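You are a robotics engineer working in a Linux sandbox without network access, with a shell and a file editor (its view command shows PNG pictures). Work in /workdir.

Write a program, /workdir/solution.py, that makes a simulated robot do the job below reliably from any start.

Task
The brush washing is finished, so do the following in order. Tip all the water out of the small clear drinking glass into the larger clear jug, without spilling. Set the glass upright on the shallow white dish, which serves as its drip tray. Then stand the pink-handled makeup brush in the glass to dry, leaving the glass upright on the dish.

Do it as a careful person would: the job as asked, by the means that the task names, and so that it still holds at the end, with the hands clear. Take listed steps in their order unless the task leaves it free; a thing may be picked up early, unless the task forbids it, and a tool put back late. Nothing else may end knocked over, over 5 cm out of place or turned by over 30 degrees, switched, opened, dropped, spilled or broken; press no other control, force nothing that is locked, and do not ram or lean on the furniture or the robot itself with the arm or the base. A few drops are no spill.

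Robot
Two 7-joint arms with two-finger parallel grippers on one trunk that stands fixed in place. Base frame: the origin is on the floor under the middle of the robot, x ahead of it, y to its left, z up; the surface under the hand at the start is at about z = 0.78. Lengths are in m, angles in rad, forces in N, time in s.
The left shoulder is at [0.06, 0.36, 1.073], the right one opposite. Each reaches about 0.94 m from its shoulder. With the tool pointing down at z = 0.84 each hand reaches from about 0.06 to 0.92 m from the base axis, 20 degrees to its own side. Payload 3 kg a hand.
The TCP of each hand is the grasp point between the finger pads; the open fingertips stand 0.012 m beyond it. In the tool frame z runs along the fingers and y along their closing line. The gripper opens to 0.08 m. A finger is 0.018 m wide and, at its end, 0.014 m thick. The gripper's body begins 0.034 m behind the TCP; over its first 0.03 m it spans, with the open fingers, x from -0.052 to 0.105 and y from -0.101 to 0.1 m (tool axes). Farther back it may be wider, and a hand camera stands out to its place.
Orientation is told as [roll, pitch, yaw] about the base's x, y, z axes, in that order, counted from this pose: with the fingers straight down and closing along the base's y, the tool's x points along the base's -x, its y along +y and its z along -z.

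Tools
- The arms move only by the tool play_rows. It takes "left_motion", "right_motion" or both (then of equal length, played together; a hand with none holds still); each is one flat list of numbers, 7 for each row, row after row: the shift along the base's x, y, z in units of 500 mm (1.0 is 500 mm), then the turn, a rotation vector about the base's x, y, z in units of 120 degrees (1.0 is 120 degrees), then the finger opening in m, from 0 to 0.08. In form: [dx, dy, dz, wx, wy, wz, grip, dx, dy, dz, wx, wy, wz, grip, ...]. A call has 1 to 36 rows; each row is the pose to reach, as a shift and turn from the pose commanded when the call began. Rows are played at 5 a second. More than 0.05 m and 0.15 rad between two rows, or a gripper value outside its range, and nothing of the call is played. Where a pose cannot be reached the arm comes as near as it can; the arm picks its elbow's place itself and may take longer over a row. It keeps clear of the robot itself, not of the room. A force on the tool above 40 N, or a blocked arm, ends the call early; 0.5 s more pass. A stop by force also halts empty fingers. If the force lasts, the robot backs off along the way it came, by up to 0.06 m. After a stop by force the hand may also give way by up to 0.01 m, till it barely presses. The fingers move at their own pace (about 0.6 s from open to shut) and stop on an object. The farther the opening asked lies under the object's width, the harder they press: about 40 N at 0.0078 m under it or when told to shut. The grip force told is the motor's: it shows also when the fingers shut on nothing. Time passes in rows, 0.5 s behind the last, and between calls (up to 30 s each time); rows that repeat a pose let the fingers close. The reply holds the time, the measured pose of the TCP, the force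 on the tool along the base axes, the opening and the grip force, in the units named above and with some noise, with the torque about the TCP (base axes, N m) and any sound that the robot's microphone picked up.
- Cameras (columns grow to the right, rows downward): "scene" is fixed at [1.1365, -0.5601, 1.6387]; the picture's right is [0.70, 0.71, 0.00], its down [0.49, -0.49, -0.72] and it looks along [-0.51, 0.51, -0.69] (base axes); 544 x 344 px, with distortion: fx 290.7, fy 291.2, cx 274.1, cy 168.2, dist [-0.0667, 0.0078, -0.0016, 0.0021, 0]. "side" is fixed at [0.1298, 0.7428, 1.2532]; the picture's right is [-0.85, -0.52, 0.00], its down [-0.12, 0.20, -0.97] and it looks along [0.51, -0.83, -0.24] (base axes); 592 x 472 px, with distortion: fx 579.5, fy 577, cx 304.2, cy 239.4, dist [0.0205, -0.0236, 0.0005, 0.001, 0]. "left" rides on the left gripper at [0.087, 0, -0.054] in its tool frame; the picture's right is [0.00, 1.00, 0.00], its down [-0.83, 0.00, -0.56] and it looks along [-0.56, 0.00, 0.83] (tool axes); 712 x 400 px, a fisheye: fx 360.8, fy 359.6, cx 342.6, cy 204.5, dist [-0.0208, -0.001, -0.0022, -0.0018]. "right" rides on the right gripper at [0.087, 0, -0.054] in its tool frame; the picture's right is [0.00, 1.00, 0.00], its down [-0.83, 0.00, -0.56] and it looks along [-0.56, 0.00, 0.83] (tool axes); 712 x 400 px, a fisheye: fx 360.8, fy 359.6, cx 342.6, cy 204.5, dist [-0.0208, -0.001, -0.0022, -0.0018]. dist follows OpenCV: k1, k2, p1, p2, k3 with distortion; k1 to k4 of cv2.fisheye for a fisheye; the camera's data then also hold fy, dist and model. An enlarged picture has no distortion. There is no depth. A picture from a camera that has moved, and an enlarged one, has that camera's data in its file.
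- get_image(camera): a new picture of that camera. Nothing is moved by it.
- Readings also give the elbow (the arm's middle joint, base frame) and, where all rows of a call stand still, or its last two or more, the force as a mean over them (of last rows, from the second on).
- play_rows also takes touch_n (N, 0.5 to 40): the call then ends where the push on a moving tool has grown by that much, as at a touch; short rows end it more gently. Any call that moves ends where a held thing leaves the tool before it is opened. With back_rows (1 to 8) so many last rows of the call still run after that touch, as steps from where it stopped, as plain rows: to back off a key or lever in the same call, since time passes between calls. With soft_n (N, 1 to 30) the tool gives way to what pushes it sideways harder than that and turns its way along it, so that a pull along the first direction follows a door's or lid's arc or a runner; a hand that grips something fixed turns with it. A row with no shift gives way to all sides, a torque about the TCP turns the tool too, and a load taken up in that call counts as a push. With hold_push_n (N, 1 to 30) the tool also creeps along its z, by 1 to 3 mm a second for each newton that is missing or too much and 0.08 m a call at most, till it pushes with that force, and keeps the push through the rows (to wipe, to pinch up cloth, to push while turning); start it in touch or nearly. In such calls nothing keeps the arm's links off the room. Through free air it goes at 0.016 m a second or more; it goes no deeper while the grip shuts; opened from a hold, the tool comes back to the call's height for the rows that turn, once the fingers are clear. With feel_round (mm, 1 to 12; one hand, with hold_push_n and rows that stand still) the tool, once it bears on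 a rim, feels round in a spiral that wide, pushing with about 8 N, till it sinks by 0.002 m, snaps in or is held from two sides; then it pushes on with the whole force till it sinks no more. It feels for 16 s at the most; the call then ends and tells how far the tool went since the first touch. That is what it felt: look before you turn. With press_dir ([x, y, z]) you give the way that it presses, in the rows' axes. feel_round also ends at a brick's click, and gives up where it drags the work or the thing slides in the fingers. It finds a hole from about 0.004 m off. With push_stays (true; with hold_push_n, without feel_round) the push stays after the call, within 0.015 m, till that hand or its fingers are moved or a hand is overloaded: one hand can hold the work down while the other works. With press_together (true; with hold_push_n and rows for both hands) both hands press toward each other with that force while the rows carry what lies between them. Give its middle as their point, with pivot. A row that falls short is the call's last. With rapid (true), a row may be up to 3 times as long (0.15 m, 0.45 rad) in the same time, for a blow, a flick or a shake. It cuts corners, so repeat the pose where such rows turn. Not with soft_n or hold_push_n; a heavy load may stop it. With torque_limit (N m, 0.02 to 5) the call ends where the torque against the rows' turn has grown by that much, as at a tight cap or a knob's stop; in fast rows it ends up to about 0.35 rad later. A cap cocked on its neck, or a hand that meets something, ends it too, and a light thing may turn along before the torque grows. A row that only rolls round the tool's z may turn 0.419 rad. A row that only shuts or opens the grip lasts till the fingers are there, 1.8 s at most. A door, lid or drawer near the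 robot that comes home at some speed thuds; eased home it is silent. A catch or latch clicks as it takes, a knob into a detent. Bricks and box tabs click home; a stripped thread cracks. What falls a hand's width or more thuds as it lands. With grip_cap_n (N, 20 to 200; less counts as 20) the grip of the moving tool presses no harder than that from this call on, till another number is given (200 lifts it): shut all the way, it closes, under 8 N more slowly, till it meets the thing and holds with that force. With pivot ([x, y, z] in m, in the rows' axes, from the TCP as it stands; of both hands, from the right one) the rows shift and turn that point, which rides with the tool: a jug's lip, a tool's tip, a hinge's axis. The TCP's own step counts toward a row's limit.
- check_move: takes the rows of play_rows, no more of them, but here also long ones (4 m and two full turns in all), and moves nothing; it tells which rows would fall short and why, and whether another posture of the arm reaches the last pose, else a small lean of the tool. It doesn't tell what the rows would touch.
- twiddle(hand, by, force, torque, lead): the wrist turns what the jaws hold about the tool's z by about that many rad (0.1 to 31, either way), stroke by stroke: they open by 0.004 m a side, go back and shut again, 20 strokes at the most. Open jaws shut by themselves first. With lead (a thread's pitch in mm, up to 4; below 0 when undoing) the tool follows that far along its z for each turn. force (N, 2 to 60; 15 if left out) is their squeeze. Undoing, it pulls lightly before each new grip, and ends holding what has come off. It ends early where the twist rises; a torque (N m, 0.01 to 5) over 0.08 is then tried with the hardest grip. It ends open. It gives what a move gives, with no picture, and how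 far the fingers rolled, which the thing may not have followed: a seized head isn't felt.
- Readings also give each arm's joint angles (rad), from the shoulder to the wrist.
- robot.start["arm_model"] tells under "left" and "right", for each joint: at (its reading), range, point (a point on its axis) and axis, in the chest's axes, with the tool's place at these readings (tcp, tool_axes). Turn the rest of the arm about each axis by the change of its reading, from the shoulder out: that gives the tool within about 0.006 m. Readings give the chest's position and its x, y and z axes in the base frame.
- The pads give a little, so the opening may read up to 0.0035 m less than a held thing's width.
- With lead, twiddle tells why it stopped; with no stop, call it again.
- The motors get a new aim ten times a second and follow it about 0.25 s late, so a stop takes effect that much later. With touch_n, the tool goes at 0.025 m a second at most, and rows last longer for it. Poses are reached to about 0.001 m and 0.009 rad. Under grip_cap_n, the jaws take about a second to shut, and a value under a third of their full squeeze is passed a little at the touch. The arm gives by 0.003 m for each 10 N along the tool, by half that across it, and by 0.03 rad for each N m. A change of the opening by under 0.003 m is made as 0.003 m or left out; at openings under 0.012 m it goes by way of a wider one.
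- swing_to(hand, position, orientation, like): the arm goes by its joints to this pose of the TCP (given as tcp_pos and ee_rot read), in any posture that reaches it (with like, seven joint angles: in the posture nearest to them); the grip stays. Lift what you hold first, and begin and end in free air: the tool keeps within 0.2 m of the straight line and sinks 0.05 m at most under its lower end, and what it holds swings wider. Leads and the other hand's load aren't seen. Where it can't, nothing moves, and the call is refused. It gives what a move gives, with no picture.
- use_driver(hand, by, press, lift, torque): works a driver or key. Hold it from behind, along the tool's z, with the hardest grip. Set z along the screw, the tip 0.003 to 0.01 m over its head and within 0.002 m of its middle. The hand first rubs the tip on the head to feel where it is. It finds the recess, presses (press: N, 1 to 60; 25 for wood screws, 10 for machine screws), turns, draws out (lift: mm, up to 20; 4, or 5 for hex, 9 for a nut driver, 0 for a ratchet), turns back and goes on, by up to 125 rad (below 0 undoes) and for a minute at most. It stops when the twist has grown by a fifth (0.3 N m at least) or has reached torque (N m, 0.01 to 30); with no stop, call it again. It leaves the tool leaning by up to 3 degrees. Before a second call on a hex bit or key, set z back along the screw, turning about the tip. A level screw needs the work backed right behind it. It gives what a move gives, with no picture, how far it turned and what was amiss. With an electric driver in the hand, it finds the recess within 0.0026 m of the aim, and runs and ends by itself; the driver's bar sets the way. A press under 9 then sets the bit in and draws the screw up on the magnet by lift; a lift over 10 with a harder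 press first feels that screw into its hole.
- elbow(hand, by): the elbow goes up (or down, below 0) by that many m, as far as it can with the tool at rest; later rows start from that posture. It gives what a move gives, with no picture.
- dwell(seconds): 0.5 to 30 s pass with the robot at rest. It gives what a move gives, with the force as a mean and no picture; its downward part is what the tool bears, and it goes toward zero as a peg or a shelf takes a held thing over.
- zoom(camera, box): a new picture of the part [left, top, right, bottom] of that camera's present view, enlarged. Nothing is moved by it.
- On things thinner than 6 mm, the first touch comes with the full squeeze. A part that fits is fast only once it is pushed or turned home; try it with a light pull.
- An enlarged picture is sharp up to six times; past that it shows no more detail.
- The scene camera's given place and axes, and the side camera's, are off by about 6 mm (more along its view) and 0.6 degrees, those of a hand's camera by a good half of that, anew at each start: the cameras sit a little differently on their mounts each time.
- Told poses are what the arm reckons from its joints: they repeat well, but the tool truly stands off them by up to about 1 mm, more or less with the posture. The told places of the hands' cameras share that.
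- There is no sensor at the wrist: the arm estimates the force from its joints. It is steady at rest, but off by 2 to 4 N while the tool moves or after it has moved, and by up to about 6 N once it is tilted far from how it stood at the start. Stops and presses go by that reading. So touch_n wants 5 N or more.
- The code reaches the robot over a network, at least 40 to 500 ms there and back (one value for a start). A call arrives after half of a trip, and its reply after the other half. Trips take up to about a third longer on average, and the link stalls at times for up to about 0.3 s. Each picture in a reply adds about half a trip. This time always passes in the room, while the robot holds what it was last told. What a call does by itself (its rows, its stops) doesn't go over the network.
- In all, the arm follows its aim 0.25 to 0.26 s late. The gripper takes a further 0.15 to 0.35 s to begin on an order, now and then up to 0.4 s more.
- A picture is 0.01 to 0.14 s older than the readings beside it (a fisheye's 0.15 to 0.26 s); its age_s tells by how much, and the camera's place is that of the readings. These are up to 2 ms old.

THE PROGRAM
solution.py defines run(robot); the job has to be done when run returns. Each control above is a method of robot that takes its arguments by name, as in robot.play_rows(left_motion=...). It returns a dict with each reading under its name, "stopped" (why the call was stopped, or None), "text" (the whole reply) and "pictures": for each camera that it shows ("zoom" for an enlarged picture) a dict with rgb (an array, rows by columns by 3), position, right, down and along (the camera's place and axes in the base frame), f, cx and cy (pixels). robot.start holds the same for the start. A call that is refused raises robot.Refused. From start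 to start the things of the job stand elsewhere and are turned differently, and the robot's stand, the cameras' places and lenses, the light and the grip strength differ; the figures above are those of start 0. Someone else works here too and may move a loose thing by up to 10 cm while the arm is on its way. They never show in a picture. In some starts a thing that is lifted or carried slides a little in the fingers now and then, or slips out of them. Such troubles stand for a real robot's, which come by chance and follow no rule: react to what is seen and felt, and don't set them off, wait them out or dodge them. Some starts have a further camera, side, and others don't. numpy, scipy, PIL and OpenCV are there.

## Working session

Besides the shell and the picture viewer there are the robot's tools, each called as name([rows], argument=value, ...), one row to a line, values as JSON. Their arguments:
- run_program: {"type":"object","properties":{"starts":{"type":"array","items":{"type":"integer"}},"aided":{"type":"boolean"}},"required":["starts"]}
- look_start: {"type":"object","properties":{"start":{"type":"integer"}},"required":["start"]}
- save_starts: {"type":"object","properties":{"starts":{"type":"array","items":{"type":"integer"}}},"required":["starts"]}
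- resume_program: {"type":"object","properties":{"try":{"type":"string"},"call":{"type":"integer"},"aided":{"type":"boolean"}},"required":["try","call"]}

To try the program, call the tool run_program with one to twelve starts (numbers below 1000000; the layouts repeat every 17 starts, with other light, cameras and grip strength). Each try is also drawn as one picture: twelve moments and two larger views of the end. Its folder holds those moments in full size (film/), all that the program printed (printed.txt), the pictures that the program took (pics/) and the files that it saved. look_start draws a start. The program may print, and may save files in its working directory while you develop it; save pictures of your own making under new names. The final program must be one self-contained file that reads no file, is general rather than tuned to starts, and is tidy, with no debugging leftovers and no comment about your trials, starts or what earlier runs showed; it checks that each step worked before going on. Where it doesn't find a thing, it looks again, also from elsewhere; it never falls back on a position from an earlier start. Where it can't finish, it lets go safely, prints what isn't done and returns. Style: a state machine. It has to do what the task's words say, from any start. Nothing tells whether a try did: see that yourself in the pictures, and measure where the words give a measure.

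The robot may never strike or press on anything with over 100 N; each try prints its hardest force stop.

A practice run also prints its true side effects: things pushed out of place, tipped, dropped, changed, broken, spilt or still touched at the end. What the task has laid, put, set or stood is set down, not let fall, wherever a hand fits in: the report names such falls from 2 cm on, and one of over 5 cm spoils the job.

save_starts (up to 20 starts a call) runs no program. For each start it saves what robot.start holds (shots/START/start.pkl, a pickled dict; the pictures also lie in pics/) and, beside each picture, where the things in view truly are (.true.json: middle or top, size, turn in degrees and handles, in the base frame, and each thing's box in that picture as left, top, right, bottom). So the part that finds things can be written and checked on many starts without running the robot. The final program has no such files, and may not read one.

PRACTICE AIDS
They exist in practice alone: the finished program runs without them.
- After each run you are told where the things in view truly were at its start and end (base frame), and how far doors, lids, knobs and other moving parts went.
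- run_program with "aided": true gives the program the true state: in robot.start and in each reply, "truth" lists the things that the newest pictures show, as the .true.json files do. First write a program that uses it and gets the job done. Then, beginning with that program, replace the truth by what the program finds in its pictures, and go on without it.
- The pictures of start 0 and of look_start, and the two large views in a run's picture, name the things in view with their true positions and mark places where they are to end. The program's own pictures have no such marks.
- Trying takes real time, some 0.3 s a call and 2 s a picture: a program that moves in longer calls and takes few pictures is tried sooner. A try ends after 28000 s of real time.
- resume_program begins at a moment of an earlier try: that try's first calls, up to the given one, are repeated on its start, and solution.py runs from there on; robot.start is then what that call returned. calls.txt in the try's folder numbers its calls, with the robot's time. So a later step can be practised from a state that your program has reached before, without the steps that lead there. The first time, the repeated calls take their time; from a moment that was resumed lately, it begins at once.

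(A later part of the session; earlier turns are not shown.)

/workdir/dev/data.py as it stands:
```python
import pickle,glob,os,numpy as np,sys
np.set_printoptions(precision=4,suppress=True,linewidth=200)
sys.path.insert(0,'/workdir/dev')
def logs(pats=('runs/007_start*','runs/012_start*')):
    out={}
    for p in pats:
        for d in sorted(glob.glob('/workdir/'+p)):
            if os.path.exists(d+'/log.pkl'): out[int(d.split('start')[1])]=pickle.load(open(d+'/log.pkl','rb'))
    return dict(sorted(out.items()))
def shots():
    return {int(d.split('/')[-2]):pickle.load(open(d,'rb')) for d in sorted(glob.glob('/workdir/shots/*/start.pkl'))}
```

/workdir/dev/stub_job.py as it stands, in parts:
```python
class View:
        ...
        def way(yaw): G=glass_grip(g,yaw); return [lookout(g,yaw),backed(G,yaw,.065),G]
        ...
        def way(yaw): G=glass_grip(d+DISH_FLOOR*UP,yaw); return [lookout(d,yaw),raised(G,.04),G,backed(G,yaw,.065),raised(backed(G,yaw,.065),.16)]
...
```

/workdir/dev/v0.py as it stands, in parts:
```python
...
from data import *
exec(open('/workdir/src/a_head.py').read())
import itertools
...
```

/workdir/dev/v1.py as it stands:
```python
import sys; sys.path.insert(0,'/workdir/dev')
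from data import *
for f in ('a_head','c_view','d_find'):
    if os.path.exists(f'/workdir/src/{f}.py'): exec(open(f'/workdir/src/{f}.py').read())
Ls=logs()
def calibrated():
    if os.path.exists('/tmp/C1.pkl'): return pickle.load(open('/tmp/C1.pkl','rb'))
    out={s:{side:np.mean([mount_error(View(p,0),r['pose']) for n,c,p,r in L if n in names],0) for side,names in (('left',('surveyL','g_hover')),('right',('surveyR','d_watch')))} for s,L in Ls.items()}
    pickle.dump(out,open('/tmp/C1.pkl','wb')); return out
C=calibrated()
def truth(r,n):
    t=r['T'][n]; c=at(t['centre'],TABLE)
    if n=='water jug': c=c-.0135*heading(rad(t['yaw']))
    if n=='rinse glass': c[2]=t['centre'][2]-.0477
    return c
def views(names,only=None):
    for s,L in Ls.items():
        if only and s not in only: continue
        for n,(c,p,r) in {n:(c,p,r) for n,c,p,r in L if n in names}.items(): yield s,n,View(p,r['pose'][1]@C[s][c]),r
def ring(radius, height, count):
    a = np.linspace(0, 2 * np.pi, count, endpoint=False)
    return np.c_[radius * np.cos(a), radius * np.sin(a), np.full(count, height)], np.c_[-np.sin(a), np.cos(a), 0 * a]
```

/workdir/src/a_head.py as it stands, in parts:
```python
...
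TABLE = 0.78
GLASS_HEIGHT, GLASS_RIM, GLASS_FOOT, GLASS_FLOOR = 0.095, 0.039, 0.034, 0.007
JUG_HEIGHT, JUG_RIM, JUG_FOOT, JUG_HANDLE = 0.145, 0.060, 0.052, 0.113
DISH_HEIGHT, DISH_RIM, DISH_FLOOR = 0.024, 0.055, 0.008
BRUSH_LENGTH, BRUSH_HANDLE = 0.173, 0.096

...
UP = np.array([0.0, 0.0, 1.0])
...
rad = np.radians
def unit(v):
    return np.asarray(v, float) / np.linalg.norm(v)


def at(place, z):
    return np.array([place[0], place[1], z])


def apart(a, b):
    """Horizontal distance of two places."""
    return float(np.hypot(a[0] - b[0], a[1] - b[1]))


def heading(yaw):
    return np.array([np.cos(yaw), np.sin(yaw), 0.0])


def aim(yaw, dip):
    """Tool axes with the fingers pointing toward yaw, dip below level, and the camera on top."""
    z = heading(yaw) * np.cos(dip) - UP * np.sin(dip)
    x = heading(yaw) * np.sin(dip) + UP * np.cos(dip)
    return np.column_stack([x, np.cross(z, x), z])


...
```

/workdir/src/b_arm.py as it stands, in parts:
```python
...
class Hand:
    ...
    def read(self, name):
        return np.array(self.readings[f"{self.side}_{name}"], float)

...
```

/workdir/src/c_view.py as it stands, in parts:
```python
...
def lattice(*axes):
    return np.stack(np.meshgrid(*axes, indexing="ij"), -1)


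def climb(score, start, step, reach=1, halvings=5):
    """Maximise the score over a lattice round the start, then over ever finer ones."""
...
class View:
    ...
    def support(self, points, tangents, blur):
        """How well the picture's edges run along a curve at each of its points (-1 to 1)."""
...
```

View /tmp/a.png

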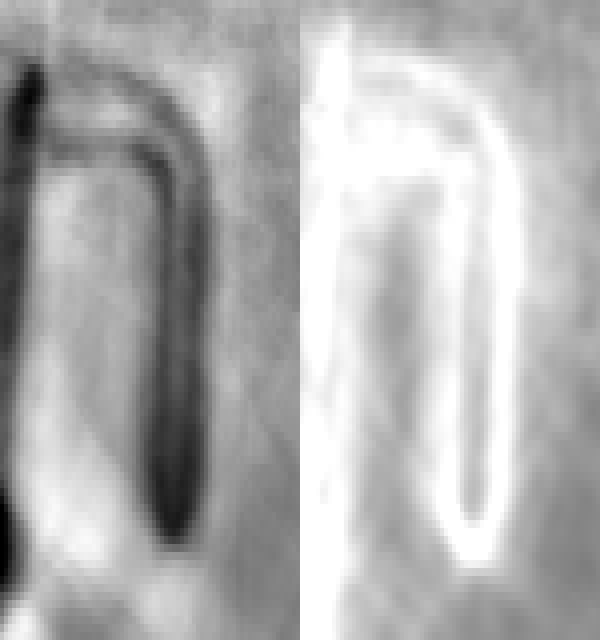

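```bash
cd /workdir; cat > src/d_find.py <<'E'
# ---------------------------------------------------------------------------------------------
# Finding things. A finder returns None where the pictures don't show the thing clearly.
# ---------------------------------------------------------------------------------------------

def circle(count):
    """Radial and tangential directions of a level circle."""
    radial = heading(np.linspace(0, 2 * np.pi, count, endpoint=False))
    return radial, np.cross(UP, radial)


class Outline:
    """Edges of a round thing: rings (weight, radius, possible heights), maybe a wall (foot, rim, height)."""

    def __init__(self, rings, wall=None):
        self.rings, self.wall = rings, wall

    def score(self, view, feet, blur, count=48, axes=np.eye(3)):
        """How well the picture shows the thing with its foot at each of the places."""
        turn = np.swapaxes(axes, -1, -2)
        radial, tangents = circle(count)
        weights, supports = [], []
        for weight, radius, *heights in self.rings:
            rings = [feet[:, None] + (radius * radial + z * UP) @ turn for z in heights]
            supports.append(np.max([view.support(r, tangents @ turn, blur).mean(1) for r in rings], 0))
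            weights.append(weight)
        if self.wall:
            supports.append(self.wall_support(view, feet, blur, count // 4))
            weights.append(0.5)
        return np.average(supports, 0, weights)

    def wall_support(self, view, feet, blur, count):
        foot, rim, height = self.wall
        eye = view.position - feet
        graze = (foot + (rim - foot) * eye[:, 2] / height) / np.hypot(eye[:, 0], eye[:, 1])
        sides = heading(bearing(eye)[:, None] + np.arccos(np.minimum(graze, 1))[:, None] * [-1, 1])
        rise = np.repeat((rim - foot) * sides + height * UP, count, 1)
        shares = np.tile(np.linspace(0.2, 0.9, count), 2)[:, None]
        points = feet[:, None] + foot * np.repeat(sides, count, 1) + shares * rise
        return view.support(points, rise / height, blur).mean(1) * (graze < 0.9)


GLASS_WALL = (GLASS_FOOT, GLASS_RIM, GLASS_HEIGHT)
FULL_GLASS = Outline([(1.3, 0.0385, 0.094), (0.4, 0.032, 0.021, 0.024, 0.027), (0.4, 0.033, 0.004)], GLASS_WALL)
GLASS = Outline([(1.3, 0.0385, 0.094), (0.3, 0.032, 0.002)], GLASS_WALL)
HELD_GLASS = Outline([(1, 0.0372, 0.0945), (1, 0.0397, 0.094), (0.7, 0.031, 0.006), (0.7, 0.033, 0.001)])
JUG = Outline([(1, 0.0585, 0.145), (0.7, 0.050, 0.033, 0.038, 0.043, 0.048), (0.7, 0.0515, 0.007)],
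              (JUG_FOOT, JUG_RIM, JUG_HEIGHT))
DISH = Outline([(2, 0.0535, 0.023), (0.7, 0.030, 0.009)])


def best_peaks(scores, trials, count):
    peaks = ndimage.maximum_filter(scores, 5) == scores
    return trials[peaks][np.argsort(-scores[peaks])[:count]]


def find_round(view, outline, around, reach, taken=(), least=0.25):
    """Foot of an upright round thing within reach of a place and off those taken (x, y, radius)."""
    step = np.linalg.norm(view.position - around) / 110
    span = np.arange(-reach, reach, step)
    feet = around + lattice(span, span, [0.0])[:, :, 0]
    scores = outline.score(view, feet.reshape(-1, 3), 2, 16).reshape(feet.shape[:2])
    for x, y, radius in taken:
        scores[np.hypot(feet[..., 0] - x, feet[..., 1] - y) < radius] = -1
    fits = [climb(lambda trials: outline.score(view, trials, 1.2), foot, step / 2, (2, 2, 0), 3)
            for foot in best_peaks(scores, feet, 4)]
    foot, score = max(fits, key=lambda fit: fit[1])
    rival = max((other for place, other in fits if apart(place, foot) > 0.02), default=0)
    TRACE.append((score, rival))  #DEV
    return foot if score > max(least, 1.15 * rival) else None


def find_handle(views, jug):
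    """Place of the upright bar of the jug's handle."""
    bars = jug + JUG_HANDLE * circle(72)[0]
    scores = 0
    for view in views:
        across = np.cross(UP, heading(bearing(bars - view.position)))
        for side in (-0.007, 0.007):
            points = (bars + side * across)[:, None] + np.linspace(0.035, 0.12, 12)[:, None] * UP
            scores = scores + view.support(points, UP, 1.2).mean(1)
        arm = jug + (bars - jug)[:, None] * np.linspace(0.7, 0.95, 6)[:, None] + 0.135 * UP
        scores = scores + view.support(arm, (bars - jug)[:, None] / JUG_HANDLE, 3).mean(1) * 2
    best = int(np.argmax(scores))
    rival = np.roll(scores, -best)[6:-5].max()
    TRACE.append((scores[best], rival, bars[best]))  #DEV
    return bars[best] if scores[best] > 1.4 * rival else None


def find_held_glass(view, tool, guess):
    """Pose of the glass's foot in the tool frame; it may have slid and pitched between the pads."""
    rim = guess[0] + GLASS_HEIGHT * guess[1][:, 2]

    def poses(trials):
        axes = Rotation.from_rotvec(np.outer(trials[:, 3], [0, 1, 0])).as_matrix() @ guess[1]
        return trials[:, :3] - GLASS_HEIGHT * axes[..., 2], axes

    def score(trials, blur):
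        feet, axes = poses(trials)
        return HELD_GLASS.score(view, tool[0] + feet @ tool[1].T, blur, 64, tool[1] @ axes)

    fit, _ = climb(lambda trials: score(trials, 4), np.r_[rim, 0], (0.0015, 0.001, 0.0015, 0.05), (10, 1, 10, 5), 1)
    fit, value = climb(lambda trials: score(trials, 2), fit, (0.0005, 0.0005, 0.0005, 0.015), 2, 2)
    TRACE.append((value,))  #DEV
    return tuple(part[0] for part in poses(fit[None])) if value > 0.1 else None


def brush_score(view, middles, ways):
    """How well the picture shows the brush with its handle's middle there and its bristles that way."""
    across = np.cross(ways, middles - view.position)
    across /= np.linalg.norm(across, axis=1, keepdims=True) + 1e-9

    def mean(image, along, aside):
        spots = lattice(along, aside).reshape(-1, 2)
        points = middles[:, None] + spots[:, :1] * ways[:, None] + spots[:, 1:] * across[:, None]
        return view.at(image, points).mean(1)

    half = BRUSH_HANDLE / 2
    handle = np.linspace(0.002 - half, half - 0.002, 24)
    past = np.linspace(half, half + 0.02, 6)
    pink = mean(view.pink, handle, [-0.003, 0, 0.003]) - mean(view.pink, handle[::2], [-0.012, 0.012])
    pink -= 0.5 * mean(view.pink, np.r_[-past, past], [0.0])
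    return pink * (1 + 0.5 * mean(view.dark, half + np.linspace(0.04, 0.07, 4), [-0.008, 0, 0.008]))


def find_lying_brush(view, around, reach):
    """Middle of the pink handle and the way to the bristles, for the brush on the table."""
    def score(trials):
        return brush_score(view, trials[:, :3], heading(trials[:, 3]) + BRUSH_SLOPE * UP)

    span = np.arange(-reach, reach, 0.004)
    middles = at(around, TABLE + BRUSH_LEVEL) + lattice(span, span, [0.0]).reshape(-1, 3)
    pink = view.at(view.pink, middles[:, None])[:, 0]
    middles = middles[np.argsort(-pink)[:600]]
    yaws = rad(np.arange(0, 360, 7.5))
    trials = np.c_[np.repeat(middles, len(yaws), 0), np.tile(yaws, len(middles))]
    start = trials[np.argmax(score(trials))]
    fit, value = climb(score, start, (0.002, 0.002, 0, 0.04), (2, 2, 0, 2), 3)
    TRACE.append((value,))  #DEV
    return (fit[:3], unit(heading(fit[3]) + BRUSH_SLOPE * UP)) if value > 0.4 else None


def find_held_brush(view, tool, guess):
    """Like find_lying_brush, in the tool frame, for a brush that may have slid between the pads."""
    def lines(trials):
        turns = Rotation.from_rotvec(np.outer(trials[:, 2], [0, 1, 0]))
        ways = turns.apply(guess[1])
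        return turns.apply(guess[0]) + trials[:, :1] * ways + trials[:, 1:2] * np.cross(ways, [0, 1, 0]), ways

    def score(trials):
        middles, ways = lines(trials)
        return brush_score(view, tool[0] + middles @ tool[1].T, ways @ tool[1].T)

    fit, value = climb(score, np.zeros(3), (0.003, 0.003, 0.05), (10, 4, 10), 3)
    TRACE.append((value,))  #DEV
    return tuple(part[0] for part in lines(fit[None])) if value > 0.4 else None


def brush_stands(views, glass):
    """Whether the pictures show the brush standing in the glass, bristles up."""
    def score(trials):
        ways = np.c_[trials[:, 2:], np.ones(len(trials))]
        ways /= np.linalg.norm(ways, axis=1, keepdims=True)
        tips = glass + np.c_[trials[:, :2], np.full(len(trials), GLASS_FLOOR)]
        mouths = trials[:, :2] + (GLASS_HEIGHT - GLASS_FLOOR) * trials[:, 2:]
        inside = np.maximum(np.hypot(*trials[:, :2].T), np.hypot(*mouths.T)) < GLASS_RIM
        return inside * np.min([brush_score(v, tips + BRUSH_HANDLE / 2 * ways, ways) for v in views], 0)

    fit, value = climb(score, np.zeros(4), (0.008, 0.008, 0.12, 0.12), (4, 4, 6, 6), 3)
    TRACE.append((value, fit))  #DEV
    return value > 0.2


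E
python3 - <<'E'
s=open('/workdir/src/a_head.py').read()
s=s.replace('''def heading(yaw):
    return np.array([np.cos(yaw), np.sin(yaw), 0.0])
''','''def heading(yaw):
    return np.stack([np.cos(yaw), np.sin(yaw), np.zeros_like(yaw)], -1)


def bearing(way):
    return np.arctan2(way[..., 1], way[..., 0])
''')
s=s.replace("0.145, 0.060, 0.052, 0.113","0.145, 0.060, 0.052, 0.095")
s=s.replace("BRUSH_LENGTH, BRUSH_HANDLE = 0.173, 0.096","BRUSH_HANDLE, BRUSH_LEVEL, BRUSH_SLOPE = 0.096, 0.009, 0.08\nTRACE = []  #DEV")
open('/workdir/src/a_head.py','w').write(s)
E
cat > dev/ev1.py <<'E'
exec(open('/workdir/dev/v1.py').read())
CASES=[('rinse glass','FULL_GLASS','surveyL'),('rinse glass','FULL_GLASS','g_hover'),('rinse glass','GLASS','g_pre'),('water jug','JUG','surveyL'),('water jug','JUG','j_look'),('water jug','JUG','j_near'),('trinket dish','DISH','surveyR'),('trinket dish','DISH','d_watch'),('trinket dish','DISH','d_hover'),('trinket dish','DISH','d_nearR'),('trinket dish','DISH','d_upR'),('rinse glass','GLASS','d_back'),('rinse glass','GLASS','d_upR'),('rinse glass','GLASS','s_watch'),('rinse glass','GLASS','s_nearL'),('rinse glass','GLASS','s_upL')]
def evaluate(cases):
    for obj,sh,name in cases:
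        E=[];T=[];bad=[]
        for s,n,v,r in views([name]):
            c=truth(r,obj); j=truth(r,'water jug')
            if obj=='rinse glass' and name[0] in 'ds' and name!='surveyL': c[2]=TABLE+DISH_FLOOR
            f=find_round(v,globals()[sh],c+[.011,.023,0],.35 if 'survey' in name else .13,[] if obj=='water jug' else [(*j[:2],.08)]); T.append(TRACE[-1])
            if f is None or apart(f,c)>.012: bad.append((s,'none' if f is None else 'WRONG')); continue
            d=f-c; h=unit((c-v.position)*[1,1,0]); E.append([d@h*1e3,d@np.cross(UP,h)*1e3])
        E,T=np.array(E),np.array(T)
        print(f"{obj[-5:]:6}{name:9} bias {E.mean(0).round(1)} sd {E.std(0).round(1)} max {np.abs(E).max(0).round(1)} true {T[:,0].min():.2f}/{T[:,0].mean():.2f} rival {T[:,1].mean():.2f}/{T[:,1].max():.2f} bad {bad}",flush=True)
E
cat > /tmp/p.py <<'E'
exec(open('/workdir/dev/ev1.py').read())
evaluate(CASES)
E
cat > /tmp/q.py <<'E'
exec(open('/workdir/dev/v1.py').read())
import time
print('handle')
out=[]
for s in Ls:
    V=list(views(['surveyL','surveyR'],[s])); r=V[0][3]; j=truth(r,'water jug'); f=find_handle([v[2] for v in V],j); t=TRACE[-1]
    out.append((s,round(float(t[0]),2),round(float(t[1]),2),int((np.degrees(bearing(t[2]-j))-r['T']['water jug']['yaw']+180)%360-180)))
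print(out)
A=aim(0.,rad(4.5)); guess=(A.T@(-.055*UP+.0055*heading(0.)),A.T)
for name in ('g_shut','j_look','j_near','drained','d_hover','d_near'):
    E=[];t0=time.time()
    for s,n,v,r in views([name]):
        f=find_held_glass(v,r['pose'],guess); p,Q=r['pose']; t=r['T']['rinse glass']
        if f is None: print(s,'none',TRACE[-1]); continue
        c=f[0]+.0477*f[1][:,2]; tilt=np.degrees(np.arccos((Q@f[1])[2,2]))
        E.append([s,*(c-Q.T@(t['centre']-p))*1e3,tilt-t['tilt'],TRACE[-1][0]])
    E=np.array(E); print(name,'bias',E[:,1:].mean(0).round(2),'sd',E[:,1:].std(0).round(2),'max',np.abs(E[:,1:]).max(0).round(1),'min',E[:,5].min().round(2),E[np.abs(E[:,4])>3][:,[0,4]].round(1).tolist(),round((time.time()-t0)/len(E),2))
for name,reach in (('surveyR',.35),('b_hover',.13),('b_near',.1)):
    E=[];t0=time.time()
    for s,n,v,r in views([name]):
        B=r['T']['makeup brush']
        if B['centre'][1]>-.2: continue
        h=heading(rad(B['yaw'])); c=at(B['centre'],TABLE)-.0385*h
        f=find_lying_brush(v,c+[.02,.03,0],reach)
        if f is None: print(s,'none',TRACE[-1]); continue
        E.append([(f[0]-c)@h*1e3,(f[0]-c)@np.cross(UP,h)*1e3,(np.degrees(bearing(f[1]))-B['yaw']+180)%360-180,TRACE[-1][0]])
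    E=np.array(E); print(name,'bias',E.mean(0).round(2),'sd',E.std(0).round(2),'max',np.abs(E).max(0).round(1),'min',E[:,3].min().round(2),round((time.time()-t0)/len(E),2))
E
export OMP_NUM_THREADS=1 OPENBLAS_NUM_THREADS=1; python3 /tmp/p.py > /tmp/o1 2>&1 &
timeout 500 python3 /tmp/q.py; wait; cat /tmp/o1
```

```text
handle
[(1, 2.24, 1.05, -13), (2, 1.73, 1.13, 0), (3, 1.85, 1.08, 3), (4, 1.97, 1.9, -120), (5, 1.42, 0.53, 8), (6, 2.4, 1.87, -111), (7, 0.7, 0.69, 12), (8, 1.35, 1.19, 4), (9, 2.65, 1.03, 7), (10, 2.23, 1.11, -1), (11, 2.7, 1.37, 4), (12, 2.17, 0.79, -1), (13, 3.03, 1.02, 3), (14, 2.19, 2.17, -169), (15, 1.6, 1.23, -6), (16, 2.55, 2.41, 4), (18, 1.37, 0.99, -13), (19, 2.0, 1.01, 0), (20, 1.5, 1.25, -7), (23, 1.98, 1.85, -126), (24, 1.0, 0.87, -24)]
g_shut bias [-2.86  0.46  4.4   1.59  0.36] sd [1.71 0.59 2.1  2.15 0.02] max [5.3 1.7 9.3 7.2 0.4] min 0.31 [[1.0, 6.7], [14.0, 7.2], [16.0, 6.1]] 1.06
j_look bias [-1.48  0.    3.93 -1.2   0.32] sd [2.57 0.52 3.39 4.67 0.03] max [ 7.   1.1 14.6 15.3  0.4] min 0.27 [[3.0, -15.3], [7.0, -13.8]] 0.95
j_near bias [-0.77 -0.04  1.21  1.35  0.33] sd [1.4  0.48 0.92 1.09 0.02] max [3.7 1.2 3.2 4.3 0.4] min 0.29 [[2.0, 4.3], [11.0, 3.9]] 1.06
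drained bias [0.37 0.58 1.38 2.06 0.32] sd [1.25 0.62 0.84 1.   0.02] max [3.2 1.6 3.1 3.7 0.4] min 0.28 [[2.0, 3.3], [12.0, 3.7], [18.0, 3.6], [19.0, 3.5]] 1.06
d_hover bias [-2.38  0.44  2.24  0.75  0.34] sd [1.16 0.83 1.54 1.57 0.02] max [4.5 1.8 5.8 3.  0.4] min 0.3 [[19.0, 3.0]] 0.97
d_near bias [-2.35  0.61  2.52  0.6   0.33] sd [1.29 0.81 1.24 1.25 0.02] max [4.2 2.  5.4 2.5 0.4] min 0.29 [] 0.98
surveyR bias [0.19 0.36 0.06 1.28] sd [2.23 2.97 0.86 0.12] max [5.1 5.5 1.4 1.4] min 0.88 0.46
b_hover bias [-1.69  1.13 -0.59  1.38] sd [1.47 1.52 1.33 0.02] max [4.5 3.9 2.4 1.4] min 1.35 0.47
b_near bias [-5.29  0.55 -0.65  1.28] sd [1.3  1.24 0.87 0.05] max [7.3 2.2 2.5 1.4] min 1.2 0.47
glass surveyL   bias [-1.7 -0.4] sd [1.9 1.9] max [5.1 5.3] true 0.40/0.47 rival 0.34/0.40 bad [(5, 'none'), (8, 'none'), (10, 'none'), (11, 'none')]
glass g_hover   bias [0.  0.8] sd [0.9 1. ] max [1.8 3.2] true 0.43/0.54 rival 0.17/0.25 bad []
glass g_pre     bias [1.6 0. ] sd [2.4 1. ] max [5.9 2.4] true 0.37/0.45 rival 0.22/0.26 bad []
r jug surveyL   bias [ 0.9 -1.7] sd [2.  1.8] max [4.  6.9] true 0.45/0.52 rival 0.27/0.32 bad []
r jug j_look    bias [1.6 0.7] sd [1.  1.5] max [3.5 3.5] true 0.30/0.38 rival 0.17/0.21 bad []
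r jug j_near    bias [0.8 0.4] sd [1.3 1.4] max [2.9 3. ] true 0.28/0.33 rival 0.18/0.21 bad []
 dish surveyR   bias [-1.3 -0.1] sd [1.9 1.7] max [5.3 3.7] true 0.61/0.68 rival 0.26/0.29 bad []
 dish d_watch   bias [-0.4 -0.9] sd [1.8 1.3] max [5.6 3.7] true 0.57/0.69 rival 0.14/0.23 bad []
 dish d_hover   bias [1.1 1.3] sd [1.6 1. ] max [4.6 3.6] true 0.38/0.47 rival 0.19/0.23 bad []
 dish d_nearR   bias [-1.3 -1.1] sd [1.3 1.1] max [3.1 3.3] true 0.28/0.41 rival 0.32/0.41 bad [(7, 'none'), (8, 'WRONG'), (9, 'none'), (13, 'WRONG'), (24, 'none')]
 dish d_upR     bias [-1. -0.] sd [1.7 1.4] max [4.3 3.6] true 0.51/0.57 rival 0.37/0.41 bad []
glass d_back    bias [ 4.2 -0.3] sd [2.6 1. ] max [9.2 2.2] true 0.37/0.47 rival 0.22/0.27 bad []
glass d_upR     bias [-0.2 -0.3] sd [2.4 1.3] max [5.1 3.2] true 0.49/0.55 rival 0.37/0.46 bad []
glass s_watch   bias [-2.1 -0.7] sd [3.  1.4] max [6.  3.8] true 0.36/0.44 rival 0.32/0.36 bad [(8, 'none'), (9, 'none'), (10, 'none')]
glass s_nearL   bias [-2.5 -0.9] sd [1.5 1.3] max [5.4 2.8] true 0.46/0.50 rival 0.31/0.34 bad []
glass s_upL     bias [0.3 0.3] sd [2.  1.2] max [3.6 1.5] true 0.29/0.36 rival 0.31/0.35 bad [(4, 'none'), (9, 'none'), (10, 'none'), (13, 'none'), (19, 'none'), (23, 'none')]
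```

```bash
cd /workdir; cat > /tmp/p.py <<'E'
exec(open('/workdir/dev/v1.py').read())
A=aim(0.,rad(4.5)); guess=(A.T@(-.055*UP+.0055*heading(0.)),A.T)
VV={n:list(views([n])) for n in ('g_shut','j_near','drained','d_hover','d_near')}
# scan of rings with the glass in the hand, aligned on the rim with the true pitch
ims=[]
for name in ('g_shut','d_near'):
    acc=0;k=0; off=[]
    for s,n,v,r in VV[name]:
        if r['T']['rinse glass']['tilt']>0: continue
        c=truth(r,'rinse glass'); P,T=ring(.0385,.094,96)
        x,val=climb(lambda t:v.support(t[:,None]+P,T,4).mean(1),c,.001,4); off.append(r['pose'][1].T@(x-c)*1e3)
        rs=np.arange(.024,.044,.00025); zs=np.arange(.1,-.01,-.0005); E=ring(1,0,96)[0]
        acc=acc+v.support(x+rs[None,:,None,None]*E+zs[:,None,None,None]*UP,T,.8).mean(-1); k+=1
    acc/=k; print(name,np.mean(off,0),np.std(off,0))
    mx=(ndimage.maximum_filter(acc,5)==acc)&(acc>.12)
    print([(round(float(rs[j])*1000,1),round(float(zs[i])*1000,1),round(float(acc[i,j]),2)) for i,j in zip(*np.nonzero(mx))])
    ims.append(cv2.resize(cv2.applyColorMap(np.clip(acc*450,0,255).astype(np.uint8),cv2.COLORMAP_INFERNO),None,fx=4,fy=4,interpolation=cv2.INTER_NEAREST))
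cv2.imwrite('/tmp/a.png',np.hstack(ims))
E
cat > /tmp/q.py <<'E'
exec(open('/workdir/dev/v1.py').read())
out=[]
for s in Ls:
    V=list(views(['surveyR','b_hover','b_near','s_watch'],[s]))
    if len(V)<4: continue
    B=V[0][3]['T']['makeup brush']; h=heading(rad(B['yaw'])); c=at(B['centre'],TABLE+.01)-.0385*h
    f=lambda t:sum(brush_score(v[2],t[:,:3],heading(t[:,3])+t[:,4:]*UP) for v in V if v[1]!='s_watch')
    x,val=climb(f,np.r_[c,rad(B['yaw']),.05],(.002,.002,.002,.02,.04),1,3); out.append([(x[:3]-c)@h,x[2]-TABLE,x[4],val])
out=np.array(out); print(out.mean(0),out.std(0))
# held brush: guess is the level brush
for name in ('s_hoverL','s_nearL','s_inL'):
  E=[]
  for s,n,v,r in views([name]):
    PRE=rad(10); G=aim(np.pi,np.pi/2-PRE)@np.diag([-1,-1,1]); w=G.T@heading(0.); g=((.048-.114)*w,w)
    f=find_held_brush(v,r['other'],g); p,Q=r['other']; t=r['T']['makeup brush']
    if f is None: print(s,'none',TRACE[-1]); continue
    E.append([*(f[0]+.0385*f[1]-Q.T@(t['centre']-p))*1e3,np.degrees(np.cross(w,f[1])[1]),TRACE[-1][0]])
  E=np.array(E); print(name,'bias',E.mean(0).round(2),'sd',E.std(0).round(2),'max',np.abs(E).max(0).round(1),'min',E[:,4].min().round(2))
for s in Ls:
    V=list(views(['s_up','s_upL'],[s]))
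    if len(V)<2: continue
    g=at(V[0][3]['T']['rinse glass']['centre'],TABLE+DISH_FLOOR); brush_stands([v[2] for v in V],g); a=TRACE[-1]
    W=[v[2] for v in views(['s_watch','d_upR'],[s])]; brush_stands(W,g); print(s,round(a[0],2),a[1].round(3),'| without',round(TRACE[-1][0],2))
E
export OMP_NUM_THREADS=1 OPENBLAS_NUM_THREADS=1; python3 /tmp/p.py > /tmp/o1 2>&1 &
timeout 500 python3 /tmp/q.py; wait; cat /tmp/o1
```

```text
[-0.0009  0.01    0.0941  3.8029] [0.0012 0.0027 0.0222 0.1559]
s_hoverL bias [-1.74 -0.23  4.52  3.94  0.92] sd [1.8  0.6  2.08 1.18 0.01] max [6.  1.5 7.2 5.7 0.9] min 0.9
s_nearL bias [-5.13 -0.3   4.1   3.86  1.32] sd [4.35 0.6  3.5  1.45 0.15] max [17.   1.4  6.9  6.4  1.4] min 0.87
4 none (0.014702443033456802,)
s_inL bias [-5.35 -0.13  6.15 -1.24  0.75] sd [3.63 0.44 2.2  7.86 0.11] max [14.1  0.9  7.9 23.   1. ] min 0.61
4 0.93 [-0.027  0.006  0.51  -0.015] | without 0.0
9 0.24 [ 0.004 -0.03  -0.135  0.765] | without 0.0
10 0.74 [-0.017 -0.021  0.36   0.465] | without 0.0
11 0.71 [-0.016 -0.025  0.33   0.48 ] | without 0.0
12 0.87 [-0.021 -0.019  0.435  0.405] | without 0.0
13 0.67 [-0.017 -0.019  0.285  0.51 ] | without 0.0
15 0.39 [-0.002 -0.03   0.015  0.69 ] | without 0.0
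16 0.73 [-0.021 -0.02   0.435  0.435] | without 0.0
19 0.75 [-0.017 -0.023  0.345  0.51 ] | without 0.0
23 0.78 [-0.025 -0.016  0.465  0.36 ] | without 0.01
g_shut [-2.627   0.3952  4.0127] [2.0201 0.633  1.0557]
[(24.8, 100.0, 0.12), (30.3, 99.5, 0.23), (31.0, 99.0, 0.23), (32.0, 98.5, 0.23), (39.3, 97.0, 0.38), (40.8, 96.0, 0.35), (38.3, 93.5, 0.53), (40.0, 92.5, 0.47), (41.0, 91.5, 0.45), (37.5, 91.0, 0.31), (30.0, 25.5, 0.37), (35.3, 22.5, 0.23), (33.3, 20.5, 0.38), (26.0, 18.5, 0.27), (32.3, 18.5, 0.35), (26.0, 15.5, 0.26), (34.0, 15.5, 0.35), (29.3, 13.0, 0.29), (27.3, 10.0, 0.25), (31.3, 6.5, 0.3), (28.3, 5.0, 0.23)]
d_near [-2.4137  1.0173  3.6442] [1.2202 0.6041 0.9604]
[(28.5, 100.0, 0.23), (29.8, 99.5, 0.24), (30.8, 99.0, 0.23), (31.5, 98.5, 0.22), (32.5, 97.5, 0.23), (38.5, 96.5, 0.4), (38.3, 94.0, 0.46), (40.8, 91.5, 0.39), (27.0, 13.5, 0.24), (29.8, 10.0, 0.24), (31.5, 6.5, 0.24), (29.3, 6.0, 0.22), (28.3, 3.0, 0.23), (33.8, 2.0, 0.23), (30.8, -0.5, 0.22), (32.5, -4.0, 0.22), (43.8, -6.5, 0.12)]
```

View /tmp/a.png

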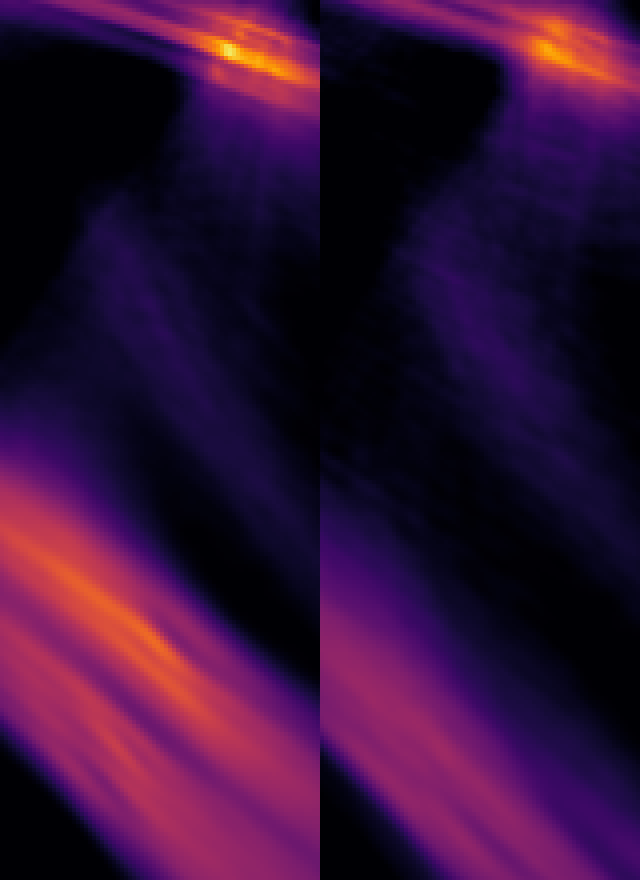

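```bash
cd /workdir; cat > /tmp/p.py <<'E'
exec(open('/workdir/dev/v1.py').read())
A=aim(0.,rad(4.5)); guess=(A.T@(-.055*UP+.0055*heading(0.)),A.T)
names=('g_shut','j_near','drained','d_hover','d_near')
VV={n:list(views([n])) for n in names}
def fit(view,tool,guess,O,b1,b2):
    rim = guess[0] + GLASS_HEIGHT * guess[1][:, 2]
    def poses(trials):
        axes = Rotation.from_rotvec(np.outer(trials[:, 3], [0, 1, 0])).as_matrix() @ guess[1]
        return trials[:, :3] - GLASS_HEIGHT * axes[..., 2], axes
    def score(trials, blur,n):
        feet, axes = poses(trials)
        return O.score(view, tool[0] + feet @ tool[1].T, blur, n, tool[1] @ axes)
    f, _ = climb(lambda trials: score(trials, b1,32), np.r_[rim, 0], (0.002, 0.001, 0.002, 0.06), (6, 1, 6, 4), 2)
    f, value = climb(lambda trials: score(trials, b2,96), f, (0.0007, 0.0005, 0.0007, 0.015), (2,1,2,2), 2)
    return [p[0] for p in poses(f[None])],value
def ev(rings,b1=5,b2=2):
    O=Outline(rings); print(rings,b1,b2)
    for name in names:
        E=[]
        for s,n,v,r in VV[name]:
            f,val=fit(v,r['pose'],guess,O,b1,b2); p,Q=r['pose']; t=r['T']['rinse glass']
            c=f[0]+.0477*f[1][:,2]; ax=Q@f[1][:,2]; h=np.cross(Q[:,1],UP); tilt=np.degrees(np.arctan2(ax@h,ax[2]))
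            tt=t['tilt']*(-1 if name=='d_near' and s in(19,10,3) else 1)
            E.append([*(c-Q.T@(t['centre']-p))*1e3,tilt-tt if name!='d_near' else abs(tilt)-t['tilt'],val])
        E=np.array(E); print('  ',name.ljust(8),'bias',E.mean(0).round(1)[:4],'sd',E.std(0).round(1)[:4],'max',np.abs(E).max(0).round(1)[:4],'min',E[:,4].min().round(2),flush=True)
for a in eval(sys.argv[1]): ev(*a)
E
export OMP_NUM_THREADS=1 OPENBLAS_NUM_THREADS=1
timeout 550 python3 /tmp/p.py "[([(1,.0368,.095)],5,2),([(1,.0372,.095)],5,4),([(1,.0365,.095),(.7,.0388,.094)],5,1.5)]" > /tmp/o1 2>&1 &
timeout 550 python3 /tmp/p.py "[([(1,.0368,.095),(.7,.031,.006)],5,2),([(1,.0372,.095),(.7,.031,.005)],5,4),([(1,.0365,.095),(.7,.0388,.094),(.6,.031,.007),(.6,.033,.001)],5,1.5)]" > /tmp/o2 2>&1; wait; cat /tmp/o1 /tmp/o2
```

```text
[(1, 0.0368, 0.095)] 5 2
   g_shut   bias [-0.6  0.4 -0.8 -2.4] sd [2.2 0.9 2.5 2.3] max [4.  1.8 5.  8. ] min 0.41
   j_near   bias [  0.4   0.2   0.1 -81.2] sd [1.9 0.6 1.9 3. ] max [ 3.   1.5  4.9 85. ] min 0.43
   drained  bias [   0.6    0.2    1.7 -222.9] sd [1.5 0.8 2.5 3.9] max [  2.9   2.    7.  226.7] min 0.41
   d_hover  bias [ -2.1   0.3   1.  -60.2] sd [1.3 0.9 1.6 3.4] max [ 3.6  2.7  3.3 64. ] min 0.41
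   d_near   bias [-0.2  0.9 -0.2  1.9] sd [1.7 0.9 2.5 2.2] max [3.4 2.5 5.3 6.9] min 0.38
[(1, 0.0372, 0.095)] 5 4
   g_shut   bias [-1.5  0.4 -0.4 -2.7] sd [1.7 0.7 2.  1.8] max [3.8 1.8 3.8 6.9] min 0.33
   j_near   bias [ -0.1   0.1   0.3 -81.6] sd [1.4 0.5 1.8 3.6] max [ 2.9  1.1  3.  87.1] min 0.37
[(1, 0.0368, 0.095), (0.7, 0.031, 0.006)] 5 2
   g_shut   bias [-2.1  0.4  3.   1.9] sd [1.9 0.6 1.9 2.9] max [ 4.3  1.7  8.3 10.8] min 0.34
   j_near   bias [  0.5   0.1   0.1 -80.9] sd [1.8 0.5 1.2 4.1] max [ 3.3  1.   2.4 85.9] min 0.32
   drained  bias [   1.6    0.2   -0.7 -224.6] sd [1.1 0.4 1.2 3.6] max [  2.8   0.9   3.7 229.8] min 0.32
   d_hover  bias [ -2.2   0.2   1.3 -59.8] sd [1.1 0.7 1.  3.5] max [ 3.5  1.4  2.7 64.1] min 0.34
```

```bash
cd /workdir; pgrep -af "p.py|q.py"; nproc; uptime; sed -i "s/h=np.cross(Q\[:,1\],UP)/h=np.cross(UP,Q[:,1])/; s/^names=.*/names=('j_near','d_hover','d_near')/" /tmp/p.py; sed -i 's/(6, 1, 6, 4), 2)/(5, 0, 5, 3), 2)/' /tmp/p.py
export OMP_NUM_THREADS=1 OPENBLAS_NUM_THREADS=1
time (timeout 250 python3 /tmp/p.py "[([(1,.0368,.095),(.7,.031,.006)],5,2),([(1,.0372,.095),(.7,.031,.005)],5,4)]" > /tmp/o1 2>&1 &
timeout 250 python3 /tmp/p.py "[([(1,.0365,.095),(.7,.0388,.094),(.6,.031,.007),(.6,.033,.001)],5,1.5),([(1,.0368,.095),(.7,.031,.006)],5,3)]" > /tmp/o2 2>&1; wait); cat /tmp/o1 /tmp/o2
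```

```text
2
 23:21:36 up  2:18,  0 users,  load average: 0.08, 1.02, 1.41
[(1, 0.0368, 0.095), (0.7, 0.031, 0.006)] 5 2
   j_near   bias [0.5 0.2 0.1 1.4] sd [1.9 0.5 1.2 1.1] max [3.3 1.1 2.4 3.6] min 0.32
   d_hover  bias [-2.3  0.2  1.3  0.9] sd [1.  0.6 1.  1.5] max [3.6 1.4 2.7 3. ] min 0.34
   d_near   bias [-1.9  0.5  1.8  0.3] sd [1.7 0.7 1.2 1.1] max [3.5 1.7 4.3 2.2] min 0.31
[(1, 0.0372, 0.095), (0.7, 0.031, 0.005)] 5 4
   j_near   bias [-0.   0.   0.3  1.9] sd [1.3 0.5 0.8 0.8] max [2.7 1.  1.8 4. ] min 0.28
   d_hover  bias [-1.6  0.3  1.   1.1] sd [1.1 0.6 1.2 1.7] max [3.3 1.6 4.  4. ] min 0.28
   d_near   bias [-1.6  0.8  1.7  0.1] sd [1.3 0.8 1.1 1. ] max [3.6 2.  5.  2.2] min 0.27
[(1, 0.0365, 0.095), (0.7, 0.0388, 0.094), (0.6, 0.031, 0.007), (0.6, 0.033, 0.001)] 5 1.5
   j_near   bias [ 0.5 -0.1  0.3  1. ] sd [1.4 0.3 0.7 0.7] max [3.1 0.6 1.6 2.8] min 0.33
   d_hover  bias [-1.9  0.3  1.5  0.3] sd [1.5 0.5 1.4 1.5] max [3.6 1.4 4.6 2.8] min 0.33
   d_near   bias [-2.1  0.4  1.5  0.6] sd [1.2 0.7 1.  1. ] max [3.6 1.7 4.4 2.2] min 0.3
[(1, 0.0368, 0.095), (0.7, 0.031, 0.006)] 5 3
   j_near   bias [ 0.5  0.  -0.1  1.7] sd [1.7 0.4 1.  0.9] max [2.8 1.  1.6 4.3] min 0.3
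   d_hover  bias [-1.8  0.2  0.8  1. ] sd [1.  0.7 1.2 1.5] max [3.3 1.8 2.7 3.2] min 0.3
   d_near   bias [-1.7  0.6  1.6  0.1] sd [1.6 0.7 1.4 1. ] max [3.3 1.8 4.3 2.2] min 0.29
real	0m16.387s
user	0m25.207s
sys	0m3.931s
```

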